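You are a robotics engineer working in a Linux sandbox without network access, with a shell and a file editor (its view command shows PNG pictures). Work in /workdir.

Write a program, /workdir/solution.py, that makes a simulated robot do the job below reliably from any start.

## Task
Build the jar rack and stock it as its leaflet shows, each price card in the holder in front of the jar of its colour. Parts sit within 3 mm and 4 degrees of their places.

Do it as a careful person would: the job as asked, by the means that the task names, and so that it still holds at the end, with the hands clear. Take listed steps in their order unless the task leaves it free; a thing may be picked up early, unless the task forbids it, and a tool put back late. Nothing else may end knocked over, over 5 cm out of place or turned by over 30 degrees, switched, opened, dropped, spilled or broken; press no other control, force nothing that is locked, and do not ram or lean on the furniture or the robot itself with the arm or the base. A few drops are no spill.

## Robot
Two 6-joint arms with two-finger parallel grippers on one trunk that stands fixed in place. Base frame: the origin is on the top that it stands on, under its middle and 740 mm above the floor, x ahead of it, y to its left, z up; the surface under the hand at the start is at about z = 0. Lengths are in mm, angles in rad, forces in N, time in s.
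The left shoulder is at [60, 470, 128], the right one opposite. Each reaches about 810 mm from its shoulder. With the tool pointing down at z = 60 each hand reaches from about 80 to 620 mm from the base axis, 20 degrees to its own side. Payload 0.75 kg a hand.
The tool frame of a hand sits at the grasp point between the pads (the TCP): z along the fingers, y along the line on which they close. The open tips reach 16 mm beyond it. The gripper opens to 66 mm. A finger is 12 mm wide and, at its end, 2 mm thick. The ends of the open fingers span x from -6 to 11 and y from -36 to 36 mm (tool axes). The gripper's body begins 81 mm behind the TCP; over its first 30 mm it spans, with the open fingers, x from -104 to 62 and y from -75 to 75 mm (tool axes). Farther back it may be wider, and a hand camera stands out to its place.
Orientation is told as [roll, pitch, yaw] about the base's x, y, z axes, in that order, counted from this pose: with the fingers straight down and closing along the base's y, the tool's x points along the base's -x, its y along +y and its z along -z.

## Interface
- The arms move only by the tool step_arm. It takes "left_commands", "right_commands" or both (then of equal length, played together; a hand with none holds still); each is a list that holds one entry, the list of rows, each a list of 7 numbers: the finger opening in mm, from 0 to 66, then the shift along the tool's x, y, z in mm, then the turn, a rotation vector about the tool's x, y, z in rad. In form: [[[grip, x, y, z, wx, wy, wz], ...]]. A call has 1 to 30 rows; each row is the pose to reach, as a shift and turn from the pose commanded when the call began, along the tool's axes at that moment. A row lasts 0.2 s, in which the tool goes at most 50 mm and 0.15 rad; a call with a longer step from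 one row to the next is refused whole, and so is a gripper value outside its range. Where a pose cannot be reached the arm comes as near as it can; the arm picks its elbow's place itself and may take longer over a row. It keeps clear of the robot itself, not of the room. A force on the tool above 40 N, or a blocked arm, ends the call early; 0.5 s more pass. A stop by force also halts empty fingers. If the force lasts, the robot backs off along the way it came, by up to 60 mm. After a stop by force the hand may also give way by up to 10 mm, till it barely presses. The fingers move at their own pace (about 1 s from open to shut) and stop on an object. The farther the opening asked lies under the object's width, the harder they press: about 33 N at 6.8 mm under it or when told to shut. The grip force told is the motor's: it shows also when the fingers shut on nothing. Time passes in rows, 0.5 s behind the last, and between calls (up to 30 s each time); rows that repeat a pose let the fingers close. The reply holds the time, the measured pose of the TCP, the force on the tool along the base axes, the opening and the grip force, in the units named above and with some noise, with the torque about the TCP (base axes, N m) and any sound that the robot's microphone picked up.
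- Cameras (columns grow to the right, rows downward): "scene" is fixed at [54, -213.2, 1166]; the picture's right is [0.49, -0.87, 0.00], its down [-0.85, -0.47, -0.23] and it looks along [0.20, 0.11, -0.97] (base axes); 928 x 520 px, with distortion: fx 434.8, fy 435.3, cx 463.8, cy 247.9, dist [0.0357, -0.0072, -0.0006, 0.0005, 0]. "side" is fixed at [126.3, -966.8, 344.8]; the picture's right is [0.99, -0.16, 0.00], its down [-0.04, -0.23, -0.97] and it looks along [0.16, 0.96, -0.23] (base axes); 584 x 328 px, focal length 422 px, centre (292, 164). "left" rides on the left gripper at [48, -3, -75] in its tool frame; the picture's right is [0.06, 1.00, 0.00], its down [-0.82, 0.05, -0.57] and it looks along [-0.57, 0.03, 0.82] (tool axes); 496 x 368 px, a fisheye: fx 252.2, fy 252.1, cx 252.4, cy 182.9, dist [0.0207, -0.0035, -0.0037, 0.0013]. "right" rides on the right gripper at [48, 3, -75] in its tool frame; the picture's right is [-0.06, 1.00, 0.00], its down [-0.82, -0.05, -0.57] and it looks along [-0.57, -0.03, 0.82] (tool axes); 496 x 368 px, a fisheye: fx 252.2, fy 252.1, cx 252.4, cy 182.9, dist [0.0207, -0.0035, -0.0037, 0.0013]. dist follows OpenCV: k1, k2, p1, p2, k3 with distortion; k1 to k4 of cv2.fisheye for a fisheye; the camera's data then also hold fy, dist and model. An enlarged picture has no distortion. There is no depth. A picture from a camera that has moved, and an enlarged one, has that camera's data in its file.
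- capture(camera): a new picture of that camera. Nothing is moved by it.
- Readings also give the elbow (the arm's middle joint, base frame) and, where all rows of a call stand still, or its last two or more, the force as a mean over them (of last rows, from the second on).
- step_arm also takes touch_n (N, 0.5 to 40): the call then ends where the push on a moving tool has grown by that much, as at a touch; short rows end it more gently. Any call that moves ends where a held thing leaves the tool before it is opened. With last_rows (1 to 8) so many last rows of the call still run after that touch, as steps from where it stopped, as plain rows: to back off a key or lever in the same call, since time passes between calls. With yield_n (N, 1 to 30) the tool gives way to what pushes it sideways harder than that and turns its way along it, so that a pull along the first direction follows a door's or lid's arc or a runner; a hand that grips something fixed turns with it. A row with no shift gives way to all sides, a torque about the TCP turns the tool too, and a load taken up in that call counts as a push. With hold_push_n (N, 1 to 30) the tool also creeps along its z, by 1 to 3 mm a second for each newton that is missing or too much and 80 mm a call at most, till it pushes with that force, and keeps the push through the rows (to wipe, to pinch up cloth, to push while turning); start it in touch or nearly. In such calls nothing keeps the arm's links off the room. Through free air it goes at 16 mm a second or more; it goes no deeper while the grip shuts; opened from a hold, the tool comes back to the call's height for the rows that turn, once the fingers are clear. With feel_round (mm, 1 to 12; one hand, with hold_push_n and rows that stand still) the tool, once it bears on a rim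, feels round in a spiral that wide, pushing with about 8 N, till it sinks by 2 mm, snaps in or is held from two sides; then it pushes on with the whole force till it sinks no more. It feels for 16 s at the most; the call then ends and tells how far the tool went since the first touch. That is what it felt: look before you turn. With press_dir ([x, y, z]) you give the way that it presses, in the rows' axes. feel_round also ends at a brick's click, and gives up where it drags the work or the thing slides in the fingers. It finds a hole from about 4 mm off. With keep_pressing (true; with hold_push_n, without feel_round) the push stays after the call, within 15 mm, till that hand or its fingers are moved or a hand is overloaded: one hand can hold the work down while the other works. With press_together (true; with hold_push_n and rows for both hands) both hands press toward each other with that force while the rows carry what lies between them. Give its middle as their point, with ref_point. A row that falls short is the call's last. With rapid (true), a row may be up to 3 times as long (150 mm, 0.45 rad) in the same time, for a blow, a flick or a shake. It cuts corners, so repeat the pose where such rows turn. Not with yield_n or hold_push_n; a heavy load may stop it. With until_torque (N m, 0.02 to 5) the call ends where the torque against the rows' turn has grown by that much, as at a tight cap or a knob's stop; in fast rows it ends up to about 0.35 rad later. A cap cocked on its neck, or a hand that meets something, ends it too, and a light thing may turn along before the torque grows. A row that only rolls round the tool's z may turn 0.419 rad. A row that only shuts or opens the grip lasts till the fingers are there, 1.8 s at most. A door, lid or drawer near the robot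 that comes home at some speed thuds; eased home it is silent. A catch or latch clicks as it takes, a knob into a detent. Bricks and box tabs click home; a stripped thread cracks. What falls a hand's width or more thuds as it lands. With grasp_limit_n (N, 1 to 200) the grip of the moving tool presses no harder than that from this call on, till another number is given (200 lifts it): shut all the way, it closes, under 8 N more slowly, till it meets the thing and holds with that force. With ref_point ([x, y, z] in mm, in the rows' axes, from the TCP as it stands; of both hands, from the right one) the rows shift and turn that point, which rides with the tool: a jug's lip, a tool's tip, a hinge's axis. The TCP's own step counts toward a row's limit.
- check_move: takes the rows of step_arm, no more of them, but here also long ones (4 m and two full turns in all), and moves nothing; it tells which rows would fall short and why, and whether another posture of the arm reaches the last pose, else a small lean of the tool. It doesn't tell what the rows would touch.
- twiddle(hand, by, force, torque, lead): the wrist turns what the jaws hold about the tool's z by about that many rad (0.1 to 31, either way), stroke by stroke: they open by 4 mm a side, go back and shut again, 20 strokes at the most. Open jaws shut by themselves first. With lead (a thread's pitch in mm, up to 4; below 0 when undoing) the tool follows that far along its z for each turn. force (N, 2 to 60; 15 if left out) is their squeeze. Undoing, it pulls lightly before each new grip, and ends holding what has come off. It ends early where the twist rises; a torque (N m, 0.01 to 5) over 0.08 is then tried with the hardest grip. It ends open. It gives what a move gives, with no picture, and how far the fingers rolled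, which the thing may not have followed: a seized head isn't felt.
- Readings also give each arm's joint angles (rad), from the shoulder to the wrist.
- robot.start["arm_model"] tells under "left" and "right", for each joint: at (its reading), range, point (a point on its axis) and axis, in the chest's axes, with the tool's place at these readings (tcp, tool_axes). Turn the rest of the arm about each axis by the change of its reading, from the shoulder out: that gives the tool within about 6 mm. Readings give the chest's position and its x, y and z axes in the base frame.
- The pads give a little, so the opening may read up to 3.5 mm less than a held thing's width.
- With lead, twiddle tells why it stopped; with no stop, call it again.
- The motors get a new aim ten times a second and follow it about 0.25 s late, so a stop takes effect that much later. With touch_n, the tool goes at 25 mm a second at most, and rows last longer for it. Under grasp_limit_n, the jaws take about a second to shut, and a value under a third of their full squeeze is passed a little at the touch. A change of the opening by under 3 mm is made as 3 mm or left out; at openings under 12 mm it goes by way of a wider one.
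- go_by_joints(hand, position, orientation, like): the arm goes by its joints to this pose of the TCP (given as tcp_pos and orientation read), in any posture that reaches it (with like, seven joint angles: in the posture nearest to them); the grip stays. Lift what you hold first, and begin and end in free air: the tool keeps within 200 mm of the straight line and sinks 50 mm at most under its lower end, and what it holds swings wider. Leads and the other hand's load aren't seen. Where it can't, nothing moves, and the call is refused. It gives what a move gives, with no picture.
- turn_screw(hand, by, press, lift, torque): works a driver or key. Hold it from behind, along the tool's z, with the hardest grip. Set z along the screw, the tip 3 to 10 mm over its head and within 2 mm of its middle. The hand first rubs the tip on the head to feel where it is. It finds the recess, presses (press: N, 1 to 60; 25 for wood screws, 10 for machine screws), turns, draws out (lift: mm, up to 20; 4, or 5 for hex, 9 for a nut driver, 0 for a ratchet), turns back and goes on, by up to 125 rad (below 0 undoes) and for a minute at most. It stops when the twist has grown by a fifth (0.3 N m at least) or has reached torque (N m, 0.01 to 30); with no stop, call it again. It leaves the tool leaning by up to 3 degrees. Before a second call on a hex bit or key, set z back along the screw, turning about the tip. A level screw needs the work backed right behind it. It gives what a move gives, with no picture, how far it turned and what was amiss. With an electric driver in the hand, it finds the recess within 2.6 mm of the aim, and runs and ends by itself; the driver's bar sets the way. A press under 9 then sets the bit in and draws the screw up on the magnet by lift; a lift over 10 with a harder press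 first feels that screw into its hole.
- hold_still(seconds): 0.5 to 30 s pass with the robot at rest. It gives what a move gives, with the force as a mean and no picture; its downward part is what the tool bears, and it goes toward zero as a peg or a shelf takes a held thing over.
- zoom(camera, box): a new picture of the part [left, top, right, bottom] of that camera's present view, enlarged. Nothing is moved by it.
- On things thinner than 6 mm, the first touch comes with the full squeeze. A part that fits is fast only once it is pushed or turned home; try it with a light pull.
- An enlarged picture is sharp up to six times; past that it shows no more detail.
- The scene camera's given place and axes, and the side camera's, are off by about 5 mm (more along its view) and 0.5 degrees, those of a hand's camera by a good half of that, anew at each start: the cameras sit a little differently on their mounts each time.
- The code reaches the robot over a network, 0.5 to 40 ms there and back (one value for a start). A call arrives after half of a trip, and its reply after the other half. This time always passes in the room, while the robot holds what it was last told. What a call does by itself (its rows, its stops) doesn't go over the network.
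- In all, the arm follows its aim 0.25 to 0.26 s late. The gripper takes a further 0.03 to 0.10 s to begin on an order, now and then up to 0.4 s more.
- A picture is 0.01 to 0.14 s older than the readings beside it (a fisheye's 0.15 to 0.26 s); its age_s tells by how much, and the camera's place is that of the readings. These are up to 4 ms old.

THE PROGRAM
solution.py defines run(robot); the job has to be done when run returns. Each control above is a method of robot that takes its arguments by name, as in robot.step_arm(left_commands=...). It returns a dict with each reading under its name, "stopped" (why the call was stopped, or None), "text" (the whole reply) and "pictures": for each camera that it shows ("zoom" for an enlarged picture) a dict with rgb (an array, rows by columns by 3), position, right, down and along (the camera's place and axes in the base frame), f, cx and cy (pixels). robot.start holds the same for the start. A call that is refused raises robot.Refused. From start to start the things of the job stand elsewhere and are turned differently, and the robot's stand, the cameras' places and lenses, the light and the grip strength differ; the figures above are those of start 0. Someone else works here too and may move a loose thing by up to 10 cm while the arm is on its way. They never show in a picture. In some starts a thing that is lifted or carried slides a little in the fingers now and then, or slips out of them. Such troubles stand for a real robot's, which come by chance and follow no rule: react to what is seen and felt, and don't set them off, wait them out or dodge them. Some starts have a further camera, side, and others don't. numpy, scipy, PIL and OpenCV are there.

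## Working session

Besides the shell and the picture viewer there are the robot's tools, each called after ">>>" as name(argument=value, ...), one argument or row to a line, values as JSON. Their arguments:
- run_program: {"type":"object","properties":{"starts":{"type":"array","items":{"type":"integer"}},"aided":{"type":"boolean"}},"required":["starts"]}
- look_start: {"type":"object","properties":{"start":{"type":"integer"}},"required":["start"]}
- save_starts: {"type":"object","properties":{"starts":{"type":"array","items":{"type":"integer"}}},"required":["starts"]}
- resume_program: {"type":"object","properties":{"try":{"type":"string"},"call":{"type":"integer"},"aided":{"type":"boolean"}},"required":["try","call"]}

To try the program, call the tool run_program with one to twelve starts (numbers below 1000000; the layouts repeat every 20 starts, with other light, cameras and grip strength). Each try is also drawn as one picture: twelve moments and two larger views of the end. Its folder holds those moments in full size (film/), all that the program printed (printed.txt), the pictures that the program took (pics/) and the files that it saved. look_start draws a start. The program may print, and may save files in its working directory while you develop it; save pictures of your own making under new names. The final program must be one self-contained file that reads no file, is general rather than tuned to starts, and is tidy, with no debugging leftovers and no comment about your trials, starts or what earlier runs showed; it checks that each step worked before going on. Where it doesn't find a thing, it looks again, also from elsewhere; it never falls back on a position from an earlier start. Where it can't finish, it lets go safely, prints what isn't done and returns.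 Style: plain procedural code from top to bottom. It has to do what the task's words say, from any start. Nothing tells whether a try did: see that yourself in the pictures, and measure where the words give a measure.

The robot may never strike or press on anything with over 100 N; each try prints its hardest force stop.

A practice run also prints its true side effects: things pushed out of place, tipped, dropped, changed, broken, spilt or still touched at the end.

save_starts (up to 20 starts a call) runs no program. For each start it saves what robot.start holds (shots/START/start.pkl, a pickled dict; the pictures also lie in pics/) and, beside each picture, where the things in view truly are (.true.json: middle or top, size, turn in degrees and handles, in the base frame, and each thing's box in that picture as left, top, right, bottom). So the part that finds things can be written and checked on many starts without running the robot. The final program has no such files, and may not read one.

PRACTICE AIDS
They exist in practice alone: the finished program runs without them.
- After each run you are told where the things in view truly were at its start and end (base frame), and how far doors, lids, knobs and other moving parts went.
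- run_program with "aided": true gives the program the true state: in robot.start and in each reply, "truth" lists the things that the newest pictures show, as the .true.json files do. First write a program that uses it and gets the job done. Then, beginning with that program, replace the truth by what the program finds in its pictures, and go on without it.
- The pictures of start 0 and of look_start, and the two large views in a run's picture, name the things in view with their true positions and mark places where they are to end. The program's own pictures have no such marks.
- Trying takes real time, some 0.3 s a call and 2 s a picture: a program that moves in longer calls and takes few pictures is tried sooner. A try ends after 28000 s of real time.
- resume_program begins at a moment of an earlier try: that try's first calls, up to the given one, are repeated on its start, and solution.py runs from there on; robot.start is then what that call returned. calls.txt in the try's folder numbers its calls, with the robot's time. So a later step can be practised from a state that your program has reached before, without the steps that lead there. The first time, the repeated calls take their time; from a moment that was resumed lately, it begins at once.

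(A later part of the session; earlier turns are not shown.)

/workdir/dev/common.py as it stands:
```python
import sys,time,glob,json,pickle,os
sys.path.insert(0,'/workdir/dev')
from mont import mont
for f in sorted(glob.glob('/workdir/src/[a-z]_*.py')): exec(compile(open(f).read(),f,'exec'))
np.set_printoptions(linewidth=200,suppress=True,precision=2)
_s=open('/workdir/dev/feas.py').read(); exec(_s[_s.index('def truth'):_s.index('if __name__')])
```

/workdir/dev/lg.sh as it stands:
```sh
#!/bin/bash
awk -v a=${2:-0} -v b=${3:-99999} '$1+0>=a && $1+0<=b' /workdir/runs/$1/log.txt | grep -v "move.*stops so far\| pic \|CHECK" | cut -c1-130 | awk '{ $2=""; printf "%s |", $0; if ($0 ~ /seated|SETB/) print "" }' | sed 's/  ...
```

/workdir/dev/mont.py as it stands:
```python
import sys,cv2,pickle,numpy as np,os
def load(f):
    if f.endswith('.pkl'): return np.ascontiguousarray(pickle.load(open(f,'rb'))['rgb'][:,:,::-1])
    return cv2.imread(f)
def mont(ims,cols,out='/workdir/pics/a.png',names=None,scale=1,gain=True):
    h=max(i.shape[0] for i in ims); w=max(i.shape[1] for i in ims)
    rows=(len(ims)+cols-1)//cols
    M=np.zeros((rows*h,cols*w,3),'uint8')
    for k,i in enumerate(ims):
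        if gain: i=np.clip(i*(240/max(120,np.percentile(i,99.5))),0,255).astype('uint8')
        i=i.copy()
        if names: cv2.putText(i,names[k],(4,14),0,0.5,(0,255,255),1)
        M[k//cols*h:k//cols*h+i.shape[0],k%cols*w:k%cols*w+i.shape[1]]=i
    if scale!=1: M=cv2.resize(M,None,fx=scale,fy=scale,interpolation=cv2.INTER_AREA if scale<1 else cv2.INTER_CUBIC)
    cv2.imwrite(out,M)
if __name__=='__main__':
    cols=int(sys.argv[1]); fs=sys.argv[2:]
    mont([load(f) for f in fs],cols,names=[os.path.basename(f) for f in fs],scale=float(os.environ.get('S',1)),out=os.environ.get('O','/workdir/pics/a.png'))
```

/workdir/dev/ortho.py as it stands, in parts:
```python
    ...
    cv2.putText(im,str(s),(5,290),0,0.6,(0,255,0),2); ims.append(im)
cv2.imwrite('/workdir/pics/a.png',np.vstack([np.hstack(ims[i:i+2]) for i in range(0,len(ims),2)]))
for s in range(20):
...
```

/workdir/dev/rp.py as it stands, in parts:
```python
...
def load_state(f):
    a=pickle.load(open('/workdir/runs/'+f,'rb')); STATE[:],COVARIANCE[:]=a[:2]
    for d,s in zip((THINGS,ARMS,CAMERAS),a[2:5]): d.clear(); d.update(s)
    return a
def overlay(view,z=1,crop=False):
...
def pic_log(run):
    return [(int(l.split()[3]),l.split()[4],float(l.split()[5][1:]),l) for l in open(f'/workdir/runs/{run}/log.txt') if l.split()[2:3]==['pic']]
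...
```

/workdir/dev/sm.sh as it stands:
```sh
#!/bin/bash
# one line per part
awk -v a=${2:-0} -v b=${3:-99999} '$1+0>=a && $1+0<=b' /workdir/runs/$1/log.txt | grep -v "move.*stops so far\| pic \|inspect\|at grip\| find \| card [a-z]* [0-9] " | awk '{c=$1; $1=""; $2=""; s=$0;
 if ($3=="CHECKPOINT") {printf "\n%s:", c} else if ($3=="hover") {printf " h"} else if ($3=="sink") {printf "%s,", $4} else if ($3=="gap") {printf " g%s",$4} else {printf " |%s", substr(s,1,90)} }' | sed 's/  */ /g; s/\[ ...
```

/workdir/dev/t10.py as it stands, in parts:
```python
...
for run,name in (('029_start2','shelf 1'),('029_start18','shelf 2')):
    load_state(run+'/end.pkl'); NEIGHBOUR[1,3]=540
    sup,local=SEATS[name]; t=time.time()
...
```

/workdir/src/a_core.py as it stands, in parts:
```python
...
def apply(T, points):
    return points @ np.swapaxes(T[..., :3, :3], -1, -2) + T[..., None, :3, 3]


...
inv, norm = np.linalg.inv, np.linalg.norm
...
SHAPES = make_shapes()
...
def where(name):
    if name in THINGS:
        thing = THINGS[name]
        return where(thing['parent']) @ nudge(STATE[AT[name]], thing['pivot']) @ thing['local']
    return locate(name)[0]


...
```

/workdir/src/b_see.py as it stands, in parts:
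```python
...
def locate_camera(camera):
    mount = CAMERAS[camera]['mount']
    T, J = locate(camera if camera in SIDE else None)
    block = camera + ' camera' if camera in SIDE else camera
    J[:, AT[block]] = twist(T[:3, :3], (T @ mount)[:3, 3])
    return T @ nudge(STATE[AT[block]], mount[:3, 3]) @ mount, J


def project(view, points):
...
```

>>> run_program(
  starts=[12,19,2,18,4,13],
  aided=true,
)

```text
start 12: the program ran to its end; ended at 327 s after 217 calls; force stops 0; side effects: none; picture: runs/030_start12/film.png
truly, at the start (base frame, mm): jar rack base middle [213.0, -208.0, 15.0], turned 144.0 degrees; stepped side panel middle [489.0, 109.0, 104.0], turned -69.0 degrees; stepped side panel middle [514.0, 44.0, 104.0], turned -69.0 degrees; jar shelf middle [162.0, 135.0, 9.0], turned -85.0 degrees; jar shelf middle [316.0, 152.0, 9.0], turned -108.0 degrees; rack sign middle [502.0, -178.0, 36.0], turned -68.0 degrees; red sweet jar middle [356.0, -500.0, 30.0], turned -68.0 degrees; red price card middle [448.0, -601.0, 25.0], turned -85.0 degrees; yellow sweet jar middle [227.0, -429.0, 30.0], turned 56.0 degrees; yellow price card middle [491.0, -598.0, 25.0], turned -85.0 degrees; green sweet jar middle [347.0, -407.0, 30.0], turned -111.0 degrees; green price card middle [437.0, -466.0, 25.0], turned -85.0 degrees; purple sweet jar middle [244.0, -616.0, 30.0], turned -69.0 degrees; purple price card middle [485.0, -530.0, 25.0], turned -85.0 degrees; pink sweet jar middle [371.0, -587.0, 30.0], turned -110.0 degrees; pink price card middle [443.0, -534.0, 25.0], turned -85.0 degrees
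truly, at the end (base frame, mm): jar rack base middle [213.0, -208.0, 15.0], turned 144.0 degrees; stepped side panel middle [115.0, -136.0, 108.0], turned 144.0 degrees; stepped side panel middle [312.0, -280.0, 108.0], turned 144.0 degrees; jar shelf middle [239.0, -172.0, 57.0], turned 144.0 degrees; jar shelf middle [239.0, -174.0, 91.0], turned 144.0 degrees; rack sign middle [502.0, -178.0, 36.0], turned -68.0 degrees; red sweet jar middle [356.0, -500.0, 30.0], turned -68.0 degrees; red price card middle [448.0, -601.0, 25.0], turned -85.0 degrees; yellow sweet jar middle [227.0, -429.0, 30.0], turned 56.0 degrees; yellow price card middle [491.0, -598.0, 25.0], turned -85.0 degrees; green sweet jar middle [347.0, -407.0, 30.0], turned -111.0 degrees; green price card middle [437.0, -466.0, 25.0], turned -85.0 degrees; purple sweet jar middle [244.0, -616.0, 30.0], turned -69.0 degrees; purple price card middle [485.0, -530.0, 25.0], turned -85.0 degrees; pink sweet jar middle [371.0, -587.0, 30.0], turned -110.0 degrees; pink price card middle [443.0, -534.0, 25.0], turned -85.0 degrees
Setback: the shelf 2 has slipped out of the fingers.
Setback: the shelf 2 is out of reach.
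Setback: the shelf 2 is out of reach.
Setback: the shelf 2 is out of reach.
Setback: the shelf 2 is out of reach.
Setback: the shelf 2 is out of reach.
Giving up: the shelf 2 cannot be put in its place. Not in place: shelf 2, sign, purple card, pink card, blue card, red card, yellow card, green card, purple jar, pink jar, blue jar, red jar, yellow jar, green jar.

start 19: the program ran to its end; ended at 879 s after 594 calls; force stops 0; side effects: none; picture: runs/030_start19/film.png
truly, at the start (base frame, mm): jar rack base middle [208.0, -196.0, 15.0], turned 166.0 degrees; stepped side panel middle [502.0, 108.0, 104.0], turned -86.0 degrees; stepped side panel middle [506.0, 39.0, 104.0], turned -86.0 degrees; jar shelf middle [221.0, 133.0, 9.0], turned -79.0 degrees; jar shelf middle [341.0, 154.0, 9.0], turned -97.0 degrees; rack sign middle [437.0, -204.0, 36.0], turned -83.0 degrees; red sweet jar middle [353.0, -501.0, 30.0], turned -104.0 degrees; red price card middle [441.0, -620.0, 25.0], turned -82.0 degrees; yellow sweet jar middle [374.0, -357.0, 30.0], turned -61.0 degrees; yellow price card middle [483.0, -614.0, 25.0], turned -82.0 degrees; green sweet jar middle [238.0, -391.0, 30.0], turned -104.0 degrees; green price card middle [422.0, -486.0, 25.0], turned -82.0 degrees; purple sweet jar middle [163.0, -590.0, 30.0], turned 71.0 degrees; purple price card middle [474.0, -547.0, 25.0], turned -82.0 degrees; pink sweet jar middle [320.0, -623.0, 30.0], turned -95.0 degrees; pink price card middle [431.0, -553.0, 25.0], turned -82.0 degrees
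truly, at the end (base frame, mm): jar rack base middle [207.0, -196.0, 15.0], turned 166.0 degrees; stepped side panel middle [89.0, -166.0, 108.0], turned 166.0 degrees; stepped side panel middle [325.0, -227.0, 108.0], turned 166.0 degrees; jar shelf middle [202.0, -217.0, 111.0], turned 166.0 degrees; jar shelf middle [218.0, -155.0, 57.0], turned 166.0 degrees; rack sign middle [215.0, -24.0, 28.0], turned -170.0 degrees; red sweet jar middle [353.0, -501.0, 30.0], turned -104.0 degrees; red price card middle [441.0, -620.0, 25.0], turned -82.0 degrees; yellow sweet jar middle [358.0, -362.0, 30.0], turned -61.0 degrees; yellow price card middle [483.0, -614.0, 25.0], turned -82.0 degrees; green sweet jar middle [238.0, -391.0, 30.0], turned -104.0 degrees; green price card middle [422.0, -486.0, 25.0], turned -82.0 degrees; purple sweet jar middle [163.0, -590.0, 30.0], turned 71.0 degrees; purple price card middle [474.0, -547.0, 25.0], turned -82.0 degrees; pink sweet jar middle [320.0, -623.0, 30.0], turned -95.0 degrees; pink price card middle [431.0, -553.0, 25.0], turned -82.0 degrees
Setback: the shelf 2 has slipped out of the fingers.
Setback: the shelf 2 has slipped out of the fingers.
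Setback: the sign has slipped out of the fingers.
Setback: the sign has slipped out of the fingers.
Setback: the sign does not go into its place.
Setback: the sign does not go into its place.
Setback: the sign does not go into its place.
Setback: the sign does not go into its place.
Giving up: the sign cannot be put in its place. Not in place: sign, purple card, pink card, blue card, red card, yellow card, green card, purple jar, pink jar, blue jar, red jar, yellow jar, green jar.

start 2: the program ran to its end; ended at 528 s after 335 calls; force stops 0; side effects: none; picture: runs/030_start2/film.png
truly, at the start (base frame, mm): jar rack base middle [245.0, -20.0, 15.0], turned 157.0 degrees; stepped side panel middle [526.0, 247.0, 104.0], turned -97.0 degrees; stepped side panel middle [517.0, 178.0, 104.0], turned -97.0 degrees; jar shelf middle [326.0, 360.0, 9.0], turned 83.0 degrees; jar shelf middle [581.0, 339.0, 9.0], turned -3.0 degrees; rack sign middle [472.0, -17.0, 36.0], turned -80.0 degrees; red sweet jar middle [320.0, -335.0, 30.0], turned -95.0 degrees; red price card middle [419.0, -382.0, 25.0], turned -100.0 degrees; yellow sweet jar middle [198.0, -248.0, 30.0], turned -125.0 degrees; yellow price card middle [461.0, -389.0, 25.0], turned -100.0 degrees; green sweet jar middle [307.0, -202.0, 30.0], turned -110.0 degrees; green price card middle [442.0, -248.0, 25.0], turned -100.0 degrees; purple sweet jar middle [235.0, -433.0, 30.0], turned -71.0 degrees; purple price card middle [473.0, -322.0, 25.0], turned -100.0 degrees; pink sweet jar middle [312.0, -416.0, 30.0], turned -145.0 degrees; pink price card middle [430.0, -315.0, 25.0], turned -100.0 degrees
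truly, at the end (base frame, mm): jar rack base middle [245.0, -20.0, 15.0], turned 157.0 degrees; stepped side panel middle [133.0, 27.0, 108.0], turned 157.0 degrees; stepped side panel middle [357.0, -67.0, 108.0], turned 157.0 degrees; jar shelf middle [261.0, 20.0, 57.0], turned 157.0 degrees; jar shelf middle [237.0, -39.0, 111.0], turned 157.0 degrees; rack sign middle [434.0, -30.0, 10.0], turned -81.0 degrees; red sweet jar middle [320.0, -335.0, 30.0], turned -95.0 degrees; red price card middle [419.0, -382.0, 25.0], turned -100.0 degrees; yellow sweet jar middle [198.0, -248.0, 30.0], turned -125.0 degrees; yellow price card middle [461.0, -389.0, 25.0], turned -100.0 degrees; green sweet jar middle [307.0, -202.0, 30.0], turned -110.0 degrees; green price card middle [442.0, -248.0, 25.0], turned -100.0 degrees; purple sweet jar middle [235.0, -433.0, 30.0], turned -71.0 degrees; purple price card middle [473.0, -322.0, 25.0], turned -100.0 degrees; pink sweet jar middle [312.0, -416.0, 30.0], turned -145.0 degrees; pink price card middle [430.0, -315.0, 25.0], turned -100.0 degrees
Setback: the shelf 1 has slipped out of the fingers.
Setback: the sign has slipped out of the fingers.
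Setback: the sign is out of reach.
Setback: the sign is out of reach.
Setback: the sign is out of reach.
Setback: the sign is out of reach.
Setback: the sign is out of reach.
Giving up: the sign cannot be put in its place. Not in place: sign, purple card, pink card, blue card, red card, yellow card, green card, purple jar, pink jar, blue jar, red jar, yellow jar, green jar.

start 18: the program ran to its end; ended at 303 s after 195 calls; force stops 0; side effects: none; picture: runs/030_start18/film.png
truly, at the start (base frame, mm): jar rack base middle [226.0, -27.0, 15.0], turned 61.0 degrees; stepped side panel middle [478.0, 256.0, 104.0], turned -63.0 degrees; stepped side panel middle [510.0, 193.0, 104.0], turned -63.0 degrees; jar shelf middle [218.0, 369.0, 9.0], turned 79.0 degrees; jar shelf middle [323.0, 335.0, 9.0], turned -89.0 degrees; rack sign middle [456.0, -79.0, 36.0], turned -77.0 degrees; red sweet jar middle [339.0, -308.0, 30.0], turned -92.0 degrees; red price card middle [402.0, -405.0, 25.0], turned -93.0 degrees; yellow sweet jar middle [242.0, -242.0, 30.0], turned -87.0 degrees; yellow price card middle [444.0, -407.0, 25.0], turned -93.0 degrees; green sweet jar middle [318.0, -245.0, 30.0], turned -90.0 degrees; green price card middle [409.0, -269.0, 25.0], turned -93.0 degrees; purple sweet jar middle [199.0, -334.0, 30.0], turned -61.0 degrees; purple price card middle [448.0, -339.0, 25.0], turned -93.0 degrees; pink sweet jar middle [253.0, -421.0, 30.0], turned -86.0 degrees; pink price card middle [405.0, -337.0, 25.0], turned -93.0 degrees
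truly, at the end (base frame, mm): jar rack base middle [226.0, -27.0, 15.0], turned 61.0 degrees; stepped side panel middle [285.0, 80.0, 108.0], turned 61.0 degrees; stepped side panel middle [167.0, -133.0, 108.0], turned 61.0 degrees; jar shelf middle [218.0, 369.0, 9.0], turned 79.0 degrees; jar shelf middle [339.0, -93.0, 7.0], turned 60.0 degrees; rack sign middle [457.0, -79.0, 36.0], turned -78.0 degrees; red sweet jar middle [339.0, -308.0, 30.0], turned -92.0 degrees; red price card middle [402.0, -405.0, 25.0], turned -93.0 degrees; yellow sweet jar middle [242.0, -242.0, 30.0], turned -87.0 degrees; yellow price card middle [444.0, -407.0, 25.0], turned -93.0 degrees; green sweet jar middle [319.0, -247.0, 30.0], turned -90.0 degrees; green price card middle [409.0, -269.0, 25.0], turned -93.0 degrees; purple sweet jar middle [199.0, -334.0, 30.0], turned -61.0 degrees; purple price card middle [448.0, -339.0, 25.0], turned -93.0 degrees; pink sweet jar middle [253.0, -421.0, 30.0], turned -86.0 degrees; pink price card middle [405.0, -337.0, 25.0], turned -93.0 degrees
Setback: the shelf 1 has slipped out of the fingers.
Setback: the shelf 1 is out of reach.
Setback: the shelf 1 is out of reach.
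Setback: the shelf 1 is out of reach.
Setback: the shelf 1 is out of reach.
Setback: the shelf 1 is out of reach.
Giving up: the shelf 1 cannot be put in its place. Not in place: shelf 1, shelf 2, sign, purple card, pink card, blue card, red card, yellow card, green card, purple jar, pink jar, blue jar, red jar, yellow jar, green jar.

start 4: the program ran to its end; ended at 492 s after 325 calls; force stops 0; side effects: none; picture: runs/030_start4/film.png
truly, at the start (base frame, mm): jar rack base middle [303.0, -20.0, 15.0], turned 49.0 degrees; stepped side panel middle [519.0, 295.0, 104.0], turned -68.0 degrees; stepped side panel middle [545.0, 230.0, 104.0], turned -68.0 degrees; jar shelf middle [206.0, 388.0, 9.0], turned 83.0 degrees; jar shelf middle [336.0, 328.0, 9.0], turned -105.0 degrees; rack sign middle [526.0, -1.0, 36.0], turned -93.0 degrees; red sweet jar middle [339.0, -296.0, 30.0], turned -87.0 degrees; red price card middle [447.0, -383.0, 25.0], turned -97.0 degrees; yellow sweet jar middle [236.0, -247.0, 30.0], turned -96.0 degrees; yellow price card middle [489.0, -388.0, 25.0], turned -97.0 degrees; green sweet jar middle [351.0, -223.0, 30.0], turned -83.0 degrees; green price card middle [463.0, -248.0, 25.0], turned -97.0 degrees; purple sweet jar middle [182.0, -370.0, 30.0], turned -124.0 degrees; purple price card middle [497.0, -320.0, 25.0], turned -97.0 degrees; pink sweet jar middle [357.0, -369.0, 30.0], turned 84.0 degrees; pink price card middle [455.0, -315.0, 25.0], turned -97.0 degrees
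truly, at the end (base frame, mm): jar rack base middle [303.0, -20.0, 15.0], turned 49.0 degrees; stepped side panel middle [383.0, 72.0, 108.0], turned 49.0 degrees; stepped side panel middle [223.0, -113.0, 108.0], turned 49.0 degrees; jar shelf middle [336.0, -50.0, 57.0], turned 49.0 degrees; jar shelf middle [288.0, -8.0, 111.0], turned 49.0 degrees; rack sign middle [475.0, 1.0, 11.0], turned -97.0 degrees; red sweet jar middle [339.0, -296.0, 30.0], turned -87.0 degrees; red price card middle [447.0, -383.0, 25.0], turned -97.0 degrees; yellow sweet jar middle [236.0, -247.0, 30.0], turned -96.0 degrees; yellow price card middle [489.0, -388.0, 25.0], turned -97.0 degrees; green sweet jar middle [351.0, -223.0, 30.0], turned -83.0 degrees; green price card middle [463.0, -248.0, 25.0], turned -97.0 degrees; purple sweet jar middle [182.0, -370.0, 30.0], turned -124.0 degrees; purple price card middle [497.0, -320.0, 25.0], turned -97.0 degrees; pink sweet jar middle [357.0, -369.0, 30.0], turned 84.0 degrees; pink price card middle [455.0, -315.0, 25.0], turned -97.0 degrees
Setback: the panel 1 does not go into its place.
Setback: the shelf 1 has slipped out of the fingers.
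Setback: the sign has slipped out of the fingers.
Setback: the sign is out of reach.
Setback: the sign is out of reach.
Setback: the sign is out of reach.
Setback: the sign is out of reach.
Setback: the sign is out of reach.
Giving up: the sign cannot be put in its place. Not in place: sign, purple card, pink card, blue card, red card, yellow card, green card, purple jar, pink jar, blue jar, red jar, yellow jar, green jar.

start 13: the program ran to its end; ended at 451 s after 281 calls; force stops 0; side effects: none; picture: runs/030_start13/film.png
truly, at the start (base frame, mm): jar rack base middle [351.0, -10.0, 15.0], turned -89.0 degrees; stepped side panel middle [516.0, 266.0, 104.0], turned -85.0 degrees; stepped side panel middle [522.0, 196.0, 104.0], turned -85.0 degrees; jar shelf middle [151.0, 87.0, 9.0], turned 96.0 degrees; jar shelf middle [374.0, 427.0, 9.0], turned -153.0 degrees; rack sign middle [503.0, -77.0, 36.0], turned -85.0 degrees; red sweet jar middle [317.0, -327.0, 30.0], turned -110.0 degrees; red price card middle [451.0, -410.0, 25.0], turned -87.0 degrees; yellow sweet jar middle [162.0, -136.0, 30.0], turned -124.0 degrees; yellow price card middle [493.0, -408.0, 25.0], turned -87.0 degrees; green sweet jar middle [346.0, -226.0, 30.0], turned -114.0 degrees; green price card middle [444.0, -274.0, 25.0], turned -87.0 degrees; purple sweet jar middle [184.0, -281.0, 30.0], turned -122.0 degrees; purple price card middle [490.0, -340.0, 25.0], turned -87.0 degrees; pink sweet jar middle [262.0, -416.0, 30.0], turned -87.0 degrees; pink price card middle [447.0, -342.0, 25.0], turned -87.0 degrees
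truly, at the end (base frame, mm): jar rack base middle [351.0, -10.0, 15.0], turned -89.0 degrees; stepped side panel middle [353.0, -133.0, 108.0], turned -89.0 degrees; stepped side panel middle [348.0, 111.0, 108.0], turned -89.0 degrees; jar shelf middle [334.0, -10.0, 92.0], turned -89.0 degrees; jar shelf middle [306.0, -11.0, 57.0], turned -89.0 degrees; rack sign middle [503.0, -77.0, 36.0], turned -85.0 degrees; red sweet jar middle [317.0, -327.0, 30.0], turned -110.0 degrees; red price card middle [451.0, -410.0, 25.0], turned -87.0 degrees; yellow sweet jar middle [162.0, -136.0, 30.0], turned -124.0 degrees; yellow price card middle [493.0, -408.0, 25.0], turned -87.0 degrees; green sweet jar middle [346.0, -226.0, 30.0], turned -114.0 degrees; green price card middle [444.0, -274.0, 25.0], turned -87.0 degrees; purple sweet jar middle [184.0, -281.0, 30.0], turned -122.0 degrees; purple price card middle [490.0, -340.0, 25.0], turned -87.0 degrees; pink sweet jar middle [262.0, -416.0, 30.0], turned -87.0 degrees; pink price card middle [447.0, -342.0, 25.0], turned -87.0 degrees
Setback: the shelf 1 is not where it was.
Setback: the shelf 2 has slipped out of the fingers.
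Setback: the shelf 2 is not to be seen in its place.
Setback: the shelf 2 is not to be seen in its place.
Setback: the shelf 2 is out of reach.
Setback: the shelf 2 is out of reach.
Setback: the shelf 2 is out of reach.
Giving up: the shelf 2 cannot be put in its place. Not in place: shelf 2, sign, purple card, pink card, blue card, red card, yellow card, green card, purple jar, pink jar, blue jar, red jar, yellow jar, green jar.
```

```bash
cd /workdir; for s in 12 19 2 18 4 13; do echo == $s; grep "SCRIPTED\|found\|SETBACK\|plan.*inf\|left the tool" runs/030_start$s/log.txt | cut -c1-110 | awk '{$2=""; print}' | uniq -f1 | head -9; done; for s in 12 19 2 18 4 13; do ls runs/030_start$s/film/* | tail -1; done > /tmp/l; cat /tmp/l | head -2; cat > dev/crop.py <<'E'
from rp import *
# last scene zoom/capture of each run, cropped round a thing
ims=[]
for a in sys.argv[1:]:
    run,name=a.split(':'); name=name.replace('_',' ')
    fs=sorted(glob.glob(f'/workdir/runs/{run}/f0*.pkl'))
    d=pickle.load(open(fs[-1],'rb')); v=d[5][0]
    load_state(run+'/end.pkl'); v['T']=locate_camera('scene')[0]@v['swing']
    im=overlay({k:x for k,x in v.items() if k!='edges'})
    for u in project(v,apply(where(name),SHAPES[name]['point'][::5])): cv2.circle(im,u.astype(int).tolist(),1,(0,255,0),-1)
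    ims.append(im[:,150:780])
mont(ims,3,names=sys.argv[1:],scale=0.8,out='/workdir/pics/a.png')
E
cd dev; python3 crop.py 030_start12:shelf_2 030_start19:sign 030_start2:sign 030_start18:shelf_1 030_start4:sign 030_start13:shelf_2
```

```text
== 12
185  SCRIPTED DROP shelf 2 2 [ 209.9 -206.7 150.8]
187  SETBACK the shelf 2 has slipped out of the fingers check_load
205  found shelf 2 True None [ 571.5 -466.4 0. ] 0.04
205  plan shelf 2 inf None None
205  SETBACK the shelf 2 is out of reach deliver
208  plan shelf 2 inf None None
208  SETBACK the shelf 2 is out of reach deliver
211  plan shelf 2 inf None None
211  SETBACK the shelf 2 is out of reach deliver
== 19
195  move right 29 stopped in row 9 (right hand): the held thing left the tool; the commanded pose is
195  SETBACK the shelf 2 has slipped out of the fingers send
201  found shelf 2 True None [222.8 87.4 -0. ] 0.01
217  SCRIPTED DROP shelf 2 2 [223.3 88.3 54.3]
219  SETBACK the shelf 2 has slipped out of the fingers check_load
224  found shelf 2 True None [224. 88.8 -0. ] 0.01
276  SCRIPTED DROP sign 1 [ 371.1 -221. 25.6]
278  SETBACK the sign has slipped out of the fingers check_load
296  found sign True None [ 372.5 -220.3 16.7] 95.82
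== 2
163  SCRIPTED DROP shelf 1 2 [266.8 40. 98.7]
165  SETBACK the shelf 1 has slipped out of the fingers check_load
182  found shelf 1 True None [301.1 105.7 17.3] 175.37
182  plan shelf 1 inf None None
296  SCRIPTED DROP sign 1 [403.3 -27.4 22.6]
298  SETBACK the sign has slipped out of the fingers check_load
318  found sign True None [458. -20.6 2.4] 71.31
318  plan sign inf None None
318  SETBACK the sign is out of reach deliver
== 18
171  SCRIPTED DROP shelf 1 2 [282.6 -60.2 99.5]
173  SETBACK the shelf 1 has slipped out of the fingers check_load
183  found shelf 1 True None [285. -58.7 0. ] 0.00
183  plan shelf 1 inf None None
183  SETBACK the shelf 1 is out of reach deliver
186  plan shelf 1 inf None None
186  SETBACK the shelf 1 is out of reach deliver
189  plan shelf 1 inf None None
189  SETBACK the shelf 1 is out of reach deliver
== 4
149  SETBACK the panel 1 does not go into its place deliver
193  SCRIPTED DROP shelf 1 2 [157.6 118.8 52.8]
195  SETBACK the shelf 1 has slipped out of the fingers check_load
200  found shelf 1 True None [157.8 118.7 0. ] 0.02
292  SCRIPTED DROP sign 1 [456.6 5.5 19.9]
294  SETBACK the sign has slipped out of the fingers check_load
311  found sign True None [504. -1.7 -0.5] 70.29
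311  plan sign inf None None
311  SETBACK the sign is out of reach deliver
== 13
164  SETBACK the shelf 1 is not where it was take
224  SCRIPTED DROP shelf 2 2 [354.7 -7.5 152.5]
226  SETBACK the shelf 2 has slipped out of the fingers check_load
242  found shelf 2 True base [378.5 -14.2 101.2] 12.68
247  SETBACK the shelf 2 is not to be seen in its place sits
253  found shelf 2 True base [378.2 -14.2 102.1] 12.08
258  SETBACK the shelf 2 is not to be seen in its place sits
275  found shelf 2 True None [ 586.4 -277.9 0. ] 0.06
275  plan shelf 2 inf None None
runs/030_start12/film/11_327s.png
runs/030_start19/film/11_879s.pngTraceback (most recent call last):
  File "/workdir/dev/crop.py", line 7, in <module>
    d=pickle.load(open(fs[-1],'rb')); v=d[5][0]
                       ~~^^^^
IndexError: list index out of range
```

View /workdir/pics/a.png

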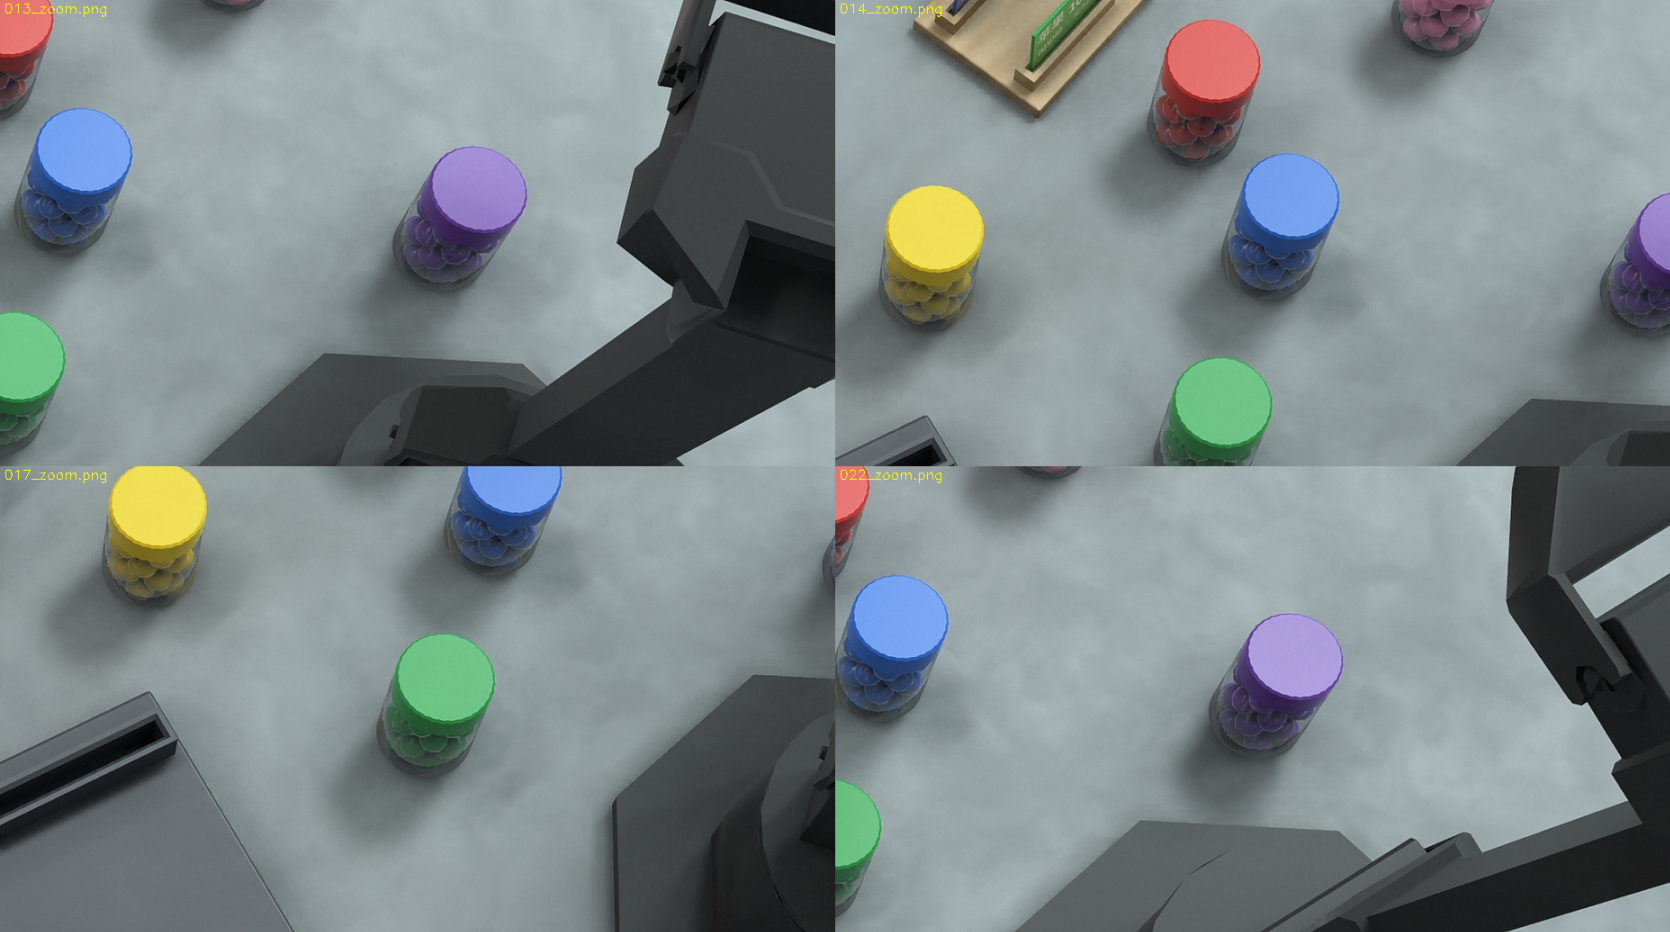

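```bash
cd /workdir; grep -H "left the tool" runs/*/log.txt | grep move | cut -c1-120; cd dev; python3 crop.py 030_start12:shelf_2 030_start19:sign 030_start2:sign 030_start4:sign 030_start13:shelf_2 && echo ok; cd ..; dev/sm.sh 030_start19 270 | cut -c1-1500; grep -v " pic " runs/030_start18/log.txt | sed -n '/SCRIPTED/,/found/p' | cut -c1-100
```

```text
runs/024_start2/log.txt:1011 1756    move left 25 stopped in row 1 (left hand): the held thing left the tool; the comman
runs/024_start3/log.txt: 282  489    move left 29 stopped in row 6 (left hand): the held thing left the tool; the comman
runs/026_start24/log.txt:  95  196    move right 29 stopped in row 30 (right hand): the held thing left the tool; the co
runs/030_start19/log.txt: 195  283    move right 29 stopped in row 9 (right hand): the held thing left the tool; the com
ok
 g2.9 | SCRIPTED DROP sign 1 [371.1 -221. 25.6] | SETBACK the sign has slipped out of the fingers check_load | found sign True None [372.5 -220.3 16.7] 95.82 | plan sign inf None None | plan sign 45.63 right [65.4 -14.8 27.5] g53.9 g2.9 | SCRIPTED DROP sign 4 [315.6 8.8 158.1] | SETBACK the sign has slipped out of the fingers check_load | move left 4 None ['heard: thud'] | found sign True None [385.9 -6.8 5.1] 88.49 | plan sign inf None None | plan sign 11.44 left [-30. 15.7 27.5] g53.9 g2.9 h24.8,17.8,12.4, h10.5, h10.2,10.2, h10.1,10.0, h10.1,10.1, h10.1,9.9, h9.8,9.8, | SETBACK the sign does not go into its place deliver h25.8,18.4,12.2, h10.8, h10.8, h10.9, h11.1,10.8, h10.9,10.8, h11.0, | SETBACK the sign does not go into its place deliver h26.9,19.2,12.6, h9.3,9.3, h9.2,9.2, h9.1,9.1, h9.1,8.9, h9.1,8.9, h9.0,8.9, | SETBACK the sign does not go into its place deliver h26.1,20.5,20.4,r12.3, h8.9,9.1, h9.1,9.1, h9.0,8.9, h8.9,8.8, h9.0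,8.6, h8.8,8.7, | SETBACK the sign does not go into its place deliver | GIVE UP the sign cannot be put in its place h26.7,19.4,12.7, h2.7,-0.4, | END robot 819 s, cpu 36 s
 171  258 SCRIPTED DROP shelf 1 2 [282.6 -60.2  99.5]
 173  260 SETBACK the shelf 1 has slipped out of the fingers check_load
 183  277 find shelf 1 0.62/99
 183  277 found shelf 1 True None [285.  -58.7   0. ] 0.00
```

View /workdir/pics/a.png

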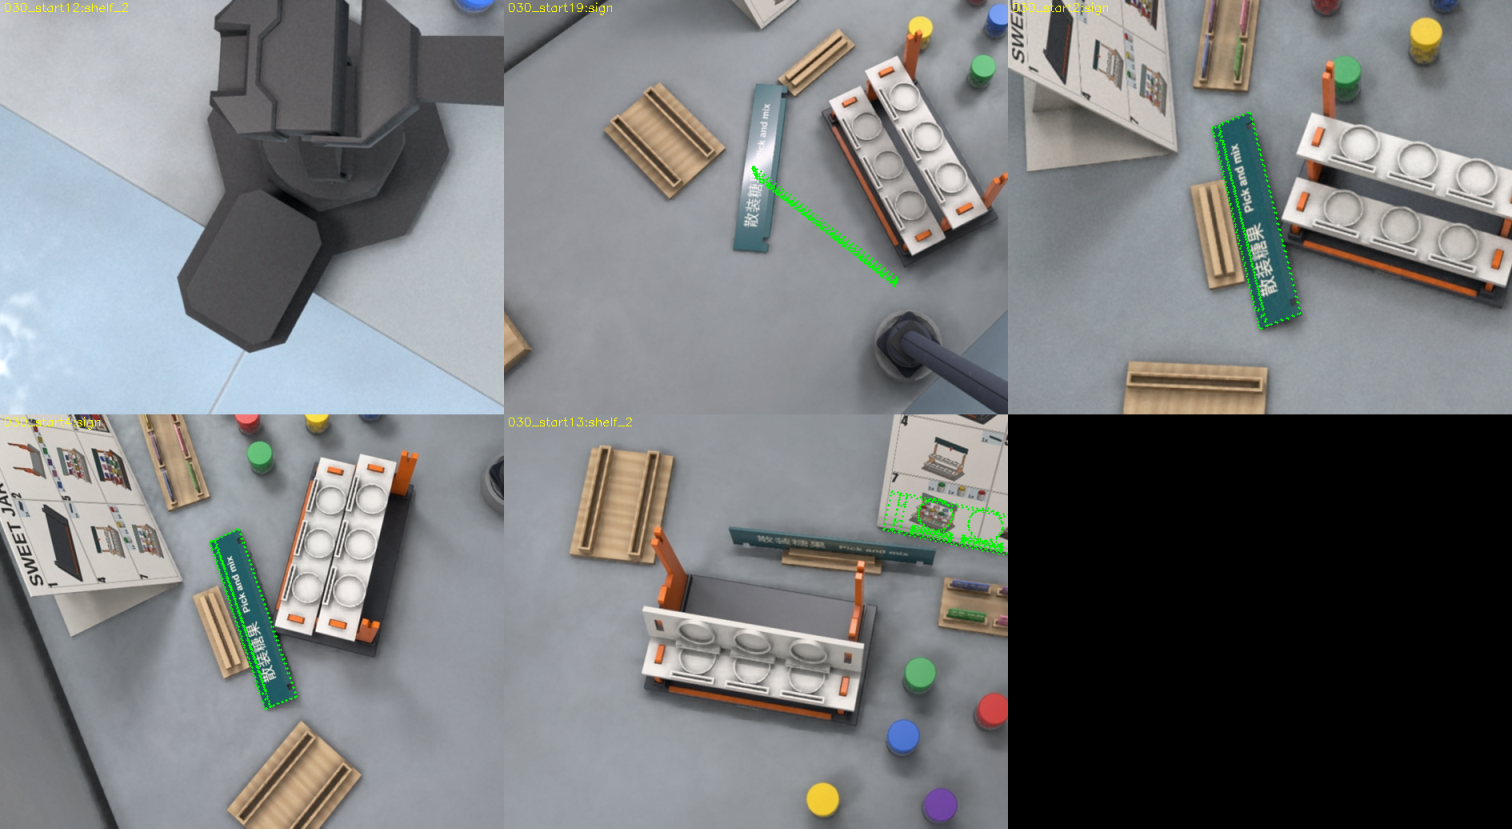

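```bash
cd /workdir; dev/lg.sh 024_start2 1000 1030 | cut -c1-600; dev/lg.sh 024_start3 272 296 | cut -c1-600;  dev/lg.sh 026_start24 85 97 | cut -c1-600; dev/lg.sh 030_start19 186 202 | cut -c1-600
```

```text
1002 i[0.8, 67.0] [0.6 0.3 0.5] |1004 i[0.8, 65.0] [0.6 0.3 0.5] |1006 at grip green jar [-0.1 0.1 -0. ] [-0.1 0.3 0.1] |1007 gap 39.6 |1010 find green jar 0.90/50 0.89/47 0.89/46 0.70/47 0.91/42 0.90/50 0.89/18 0.92/26 |1010 SETBACK the green jar has slipped out of the fingers lift |
1011 move left 25 stopped in row 1 (left hand): the held thing left the tool; the commanded pose is now the measured one [ |1011 SETBACK the left hand was stopped on its way steer |
1018 plan green jar 0.82 left [-0.7 2.6 42.5] |1023 i[0.8, 88.0] [0.9 0.8 0.7] |1026 i[0.8, 84.0] [0.8 0.7 0.6] |1028 at grip green jar [-0.2 0.3 0.1] [ 0.4 -0.4 0. ] |1029 gap 39.4 |
274 at grip shelf 2 [-0.1 -0. 0.2] [ 0.4 0.6 -0.3] |275 gap 57.2 |278 find shelf 2 0.76/197 0.76/197 0.76/197 0.42/201 0.76/197 0.76/197 0.35/209 0.76/197 |282 move left 29 stopped in row 6 (left hand): the held thing left the tool; the commanded pose is now the measured one [ |286 find shelf 2 0.19/121 0.27/120 0.26/112 0.26/112 0.21/119 0.19/116 0.13/112 0.17/116 |286 SETBACK the shelf 2 has slipped out of the fingers set_down |
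292 plan shelf 2 7.27 left [ 0. 0. 19.] |
85 i[0.8, 182.0] [0.9 1.2 0.7] |87 at grip panel 2 [-0. -0.2 -0.1] [ 0.8 -0.2 0.2] |88 gap 7.0 |95 move right 29 stopped in row 30 (right hand): the held thing left the tool; the commanded pose is now the measured on |
186 i[0.9, 245.0] [0.7 0.7 0.6] |189 i[0.9, 279.0] [0.7 0.7 0.6] |191 at grip shelf 2 [-0.1 0.2 -0.1] [ 0.8 -0. -1.4] |192 gap 57.1 |195 move right 29 stopped in row 9 (right hand): the held thing left the tool; the commanded pose is now the measured one |195 SETBACK the shelf 2 has slipped out of the fingers send |
201 find shelf 2 0.94/152 |201 found shelf 2 True None [222.8 87.4 -0. ] 0.01 |201 plan shelf 2 1.89 right [ 0.9 0. 18.9] |
```

```bash
cd /workdir; f1=$(grep " pic .* scene.*sign 0" runs/029_start1/log.txt | awk '$1>305 && $1<330 {print $4}' | tail -1); f2=$(grep " pic .* scene" runs/029_start1/log.txt | awk '$1>480 && $1<560 {print $4}' | tail -1); f3=$(grep " pic .* right" runs/029_start1/log.txt | awk '$1>50 && $1<75 {print $4}' | tail -1);  f4=$(grep " pic .* right" runs/029_start1/log.txt | awk '$1>312 && $1<345 {print $4}' | head -1); S=0.8 python3 dev/mont.py 2 $(for f in $f1 $f2 $f3 $f4; do printf "runs/029_start1/v%03d.jpg " $f; done) && echo ok
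```

```text
ok
```

View /workdir/pics/a.png

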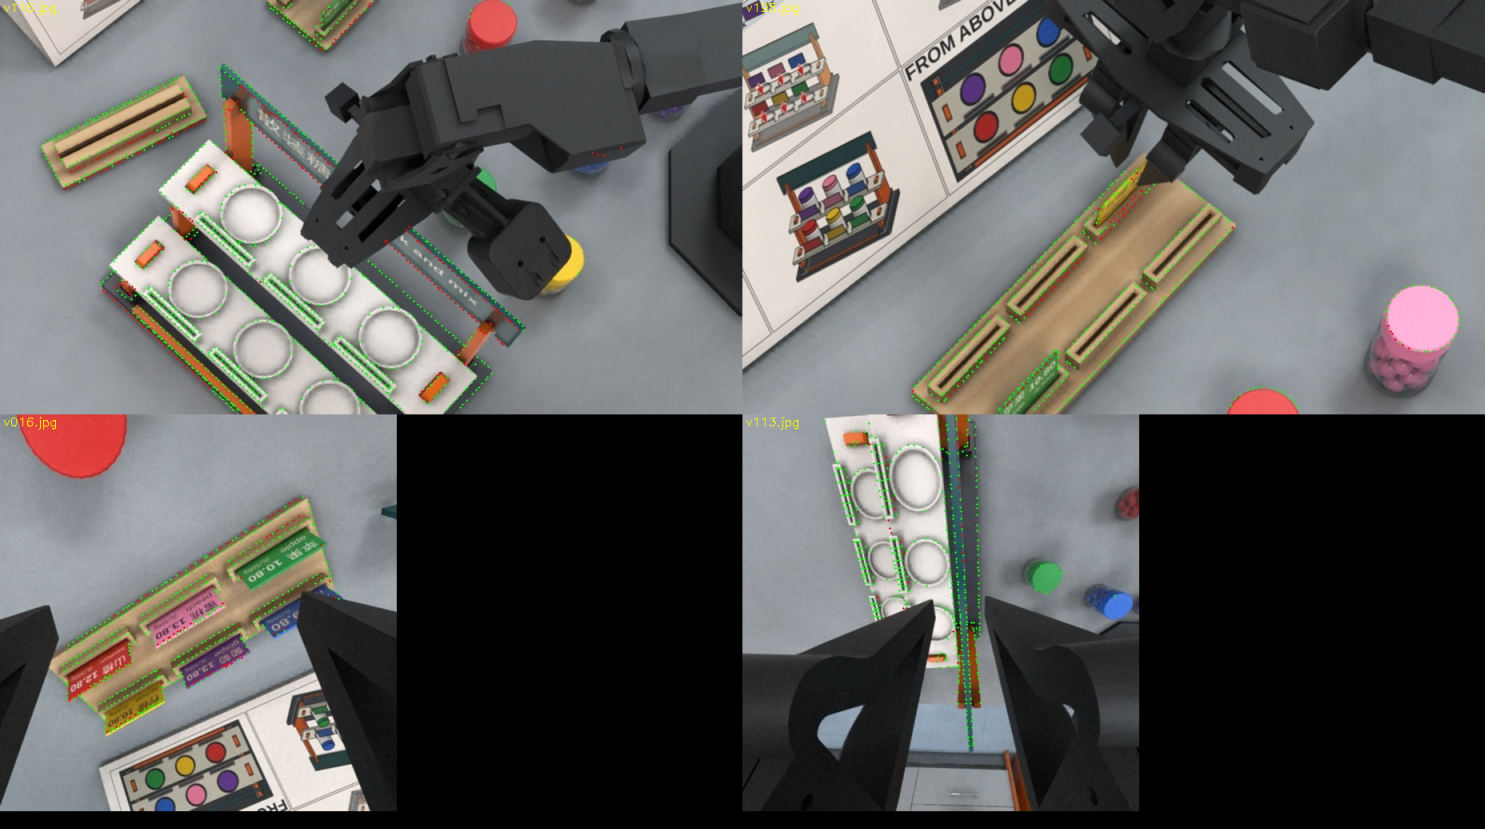

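```bash
cd /workdir/dev; cat > t14.py <<'E'
from rp import *
best=[]
for run in ('029_start10','029_start11','029_start6','026_start20'):
    for n,cam,f,l in pic_log(run):
        if 'sign 0' not in l: continue
        load_state(f'{run}/s%03d.pkl'%n); T=where('sign'); d=apply(inv(T),locate_camera(cam)[0][None,:3,3])[0]-[0,0,27]
        c=float(l.split('sign 0')[1].split('/')[1].split()[0])
        best.append((d[1]/norm(d)*min(1,c/100),run,n))
best.sort(reverse=True); print(best[:3])
mont([cv2.imread(f'/workdir/runs/{r}/v%03d.jpg'%n) for _,r,n in best[:3]],3,scale=0.8,out='/workdir/pics/a.png')
E
python3 t14.py
```

```text
[(np.float64(0.9853946132599672), '026_start20', 88), (np.float64(0.9391249652399886), '029_start11', 133), (np.float64(0.8779163434460644), '029_start11', 131)]
```

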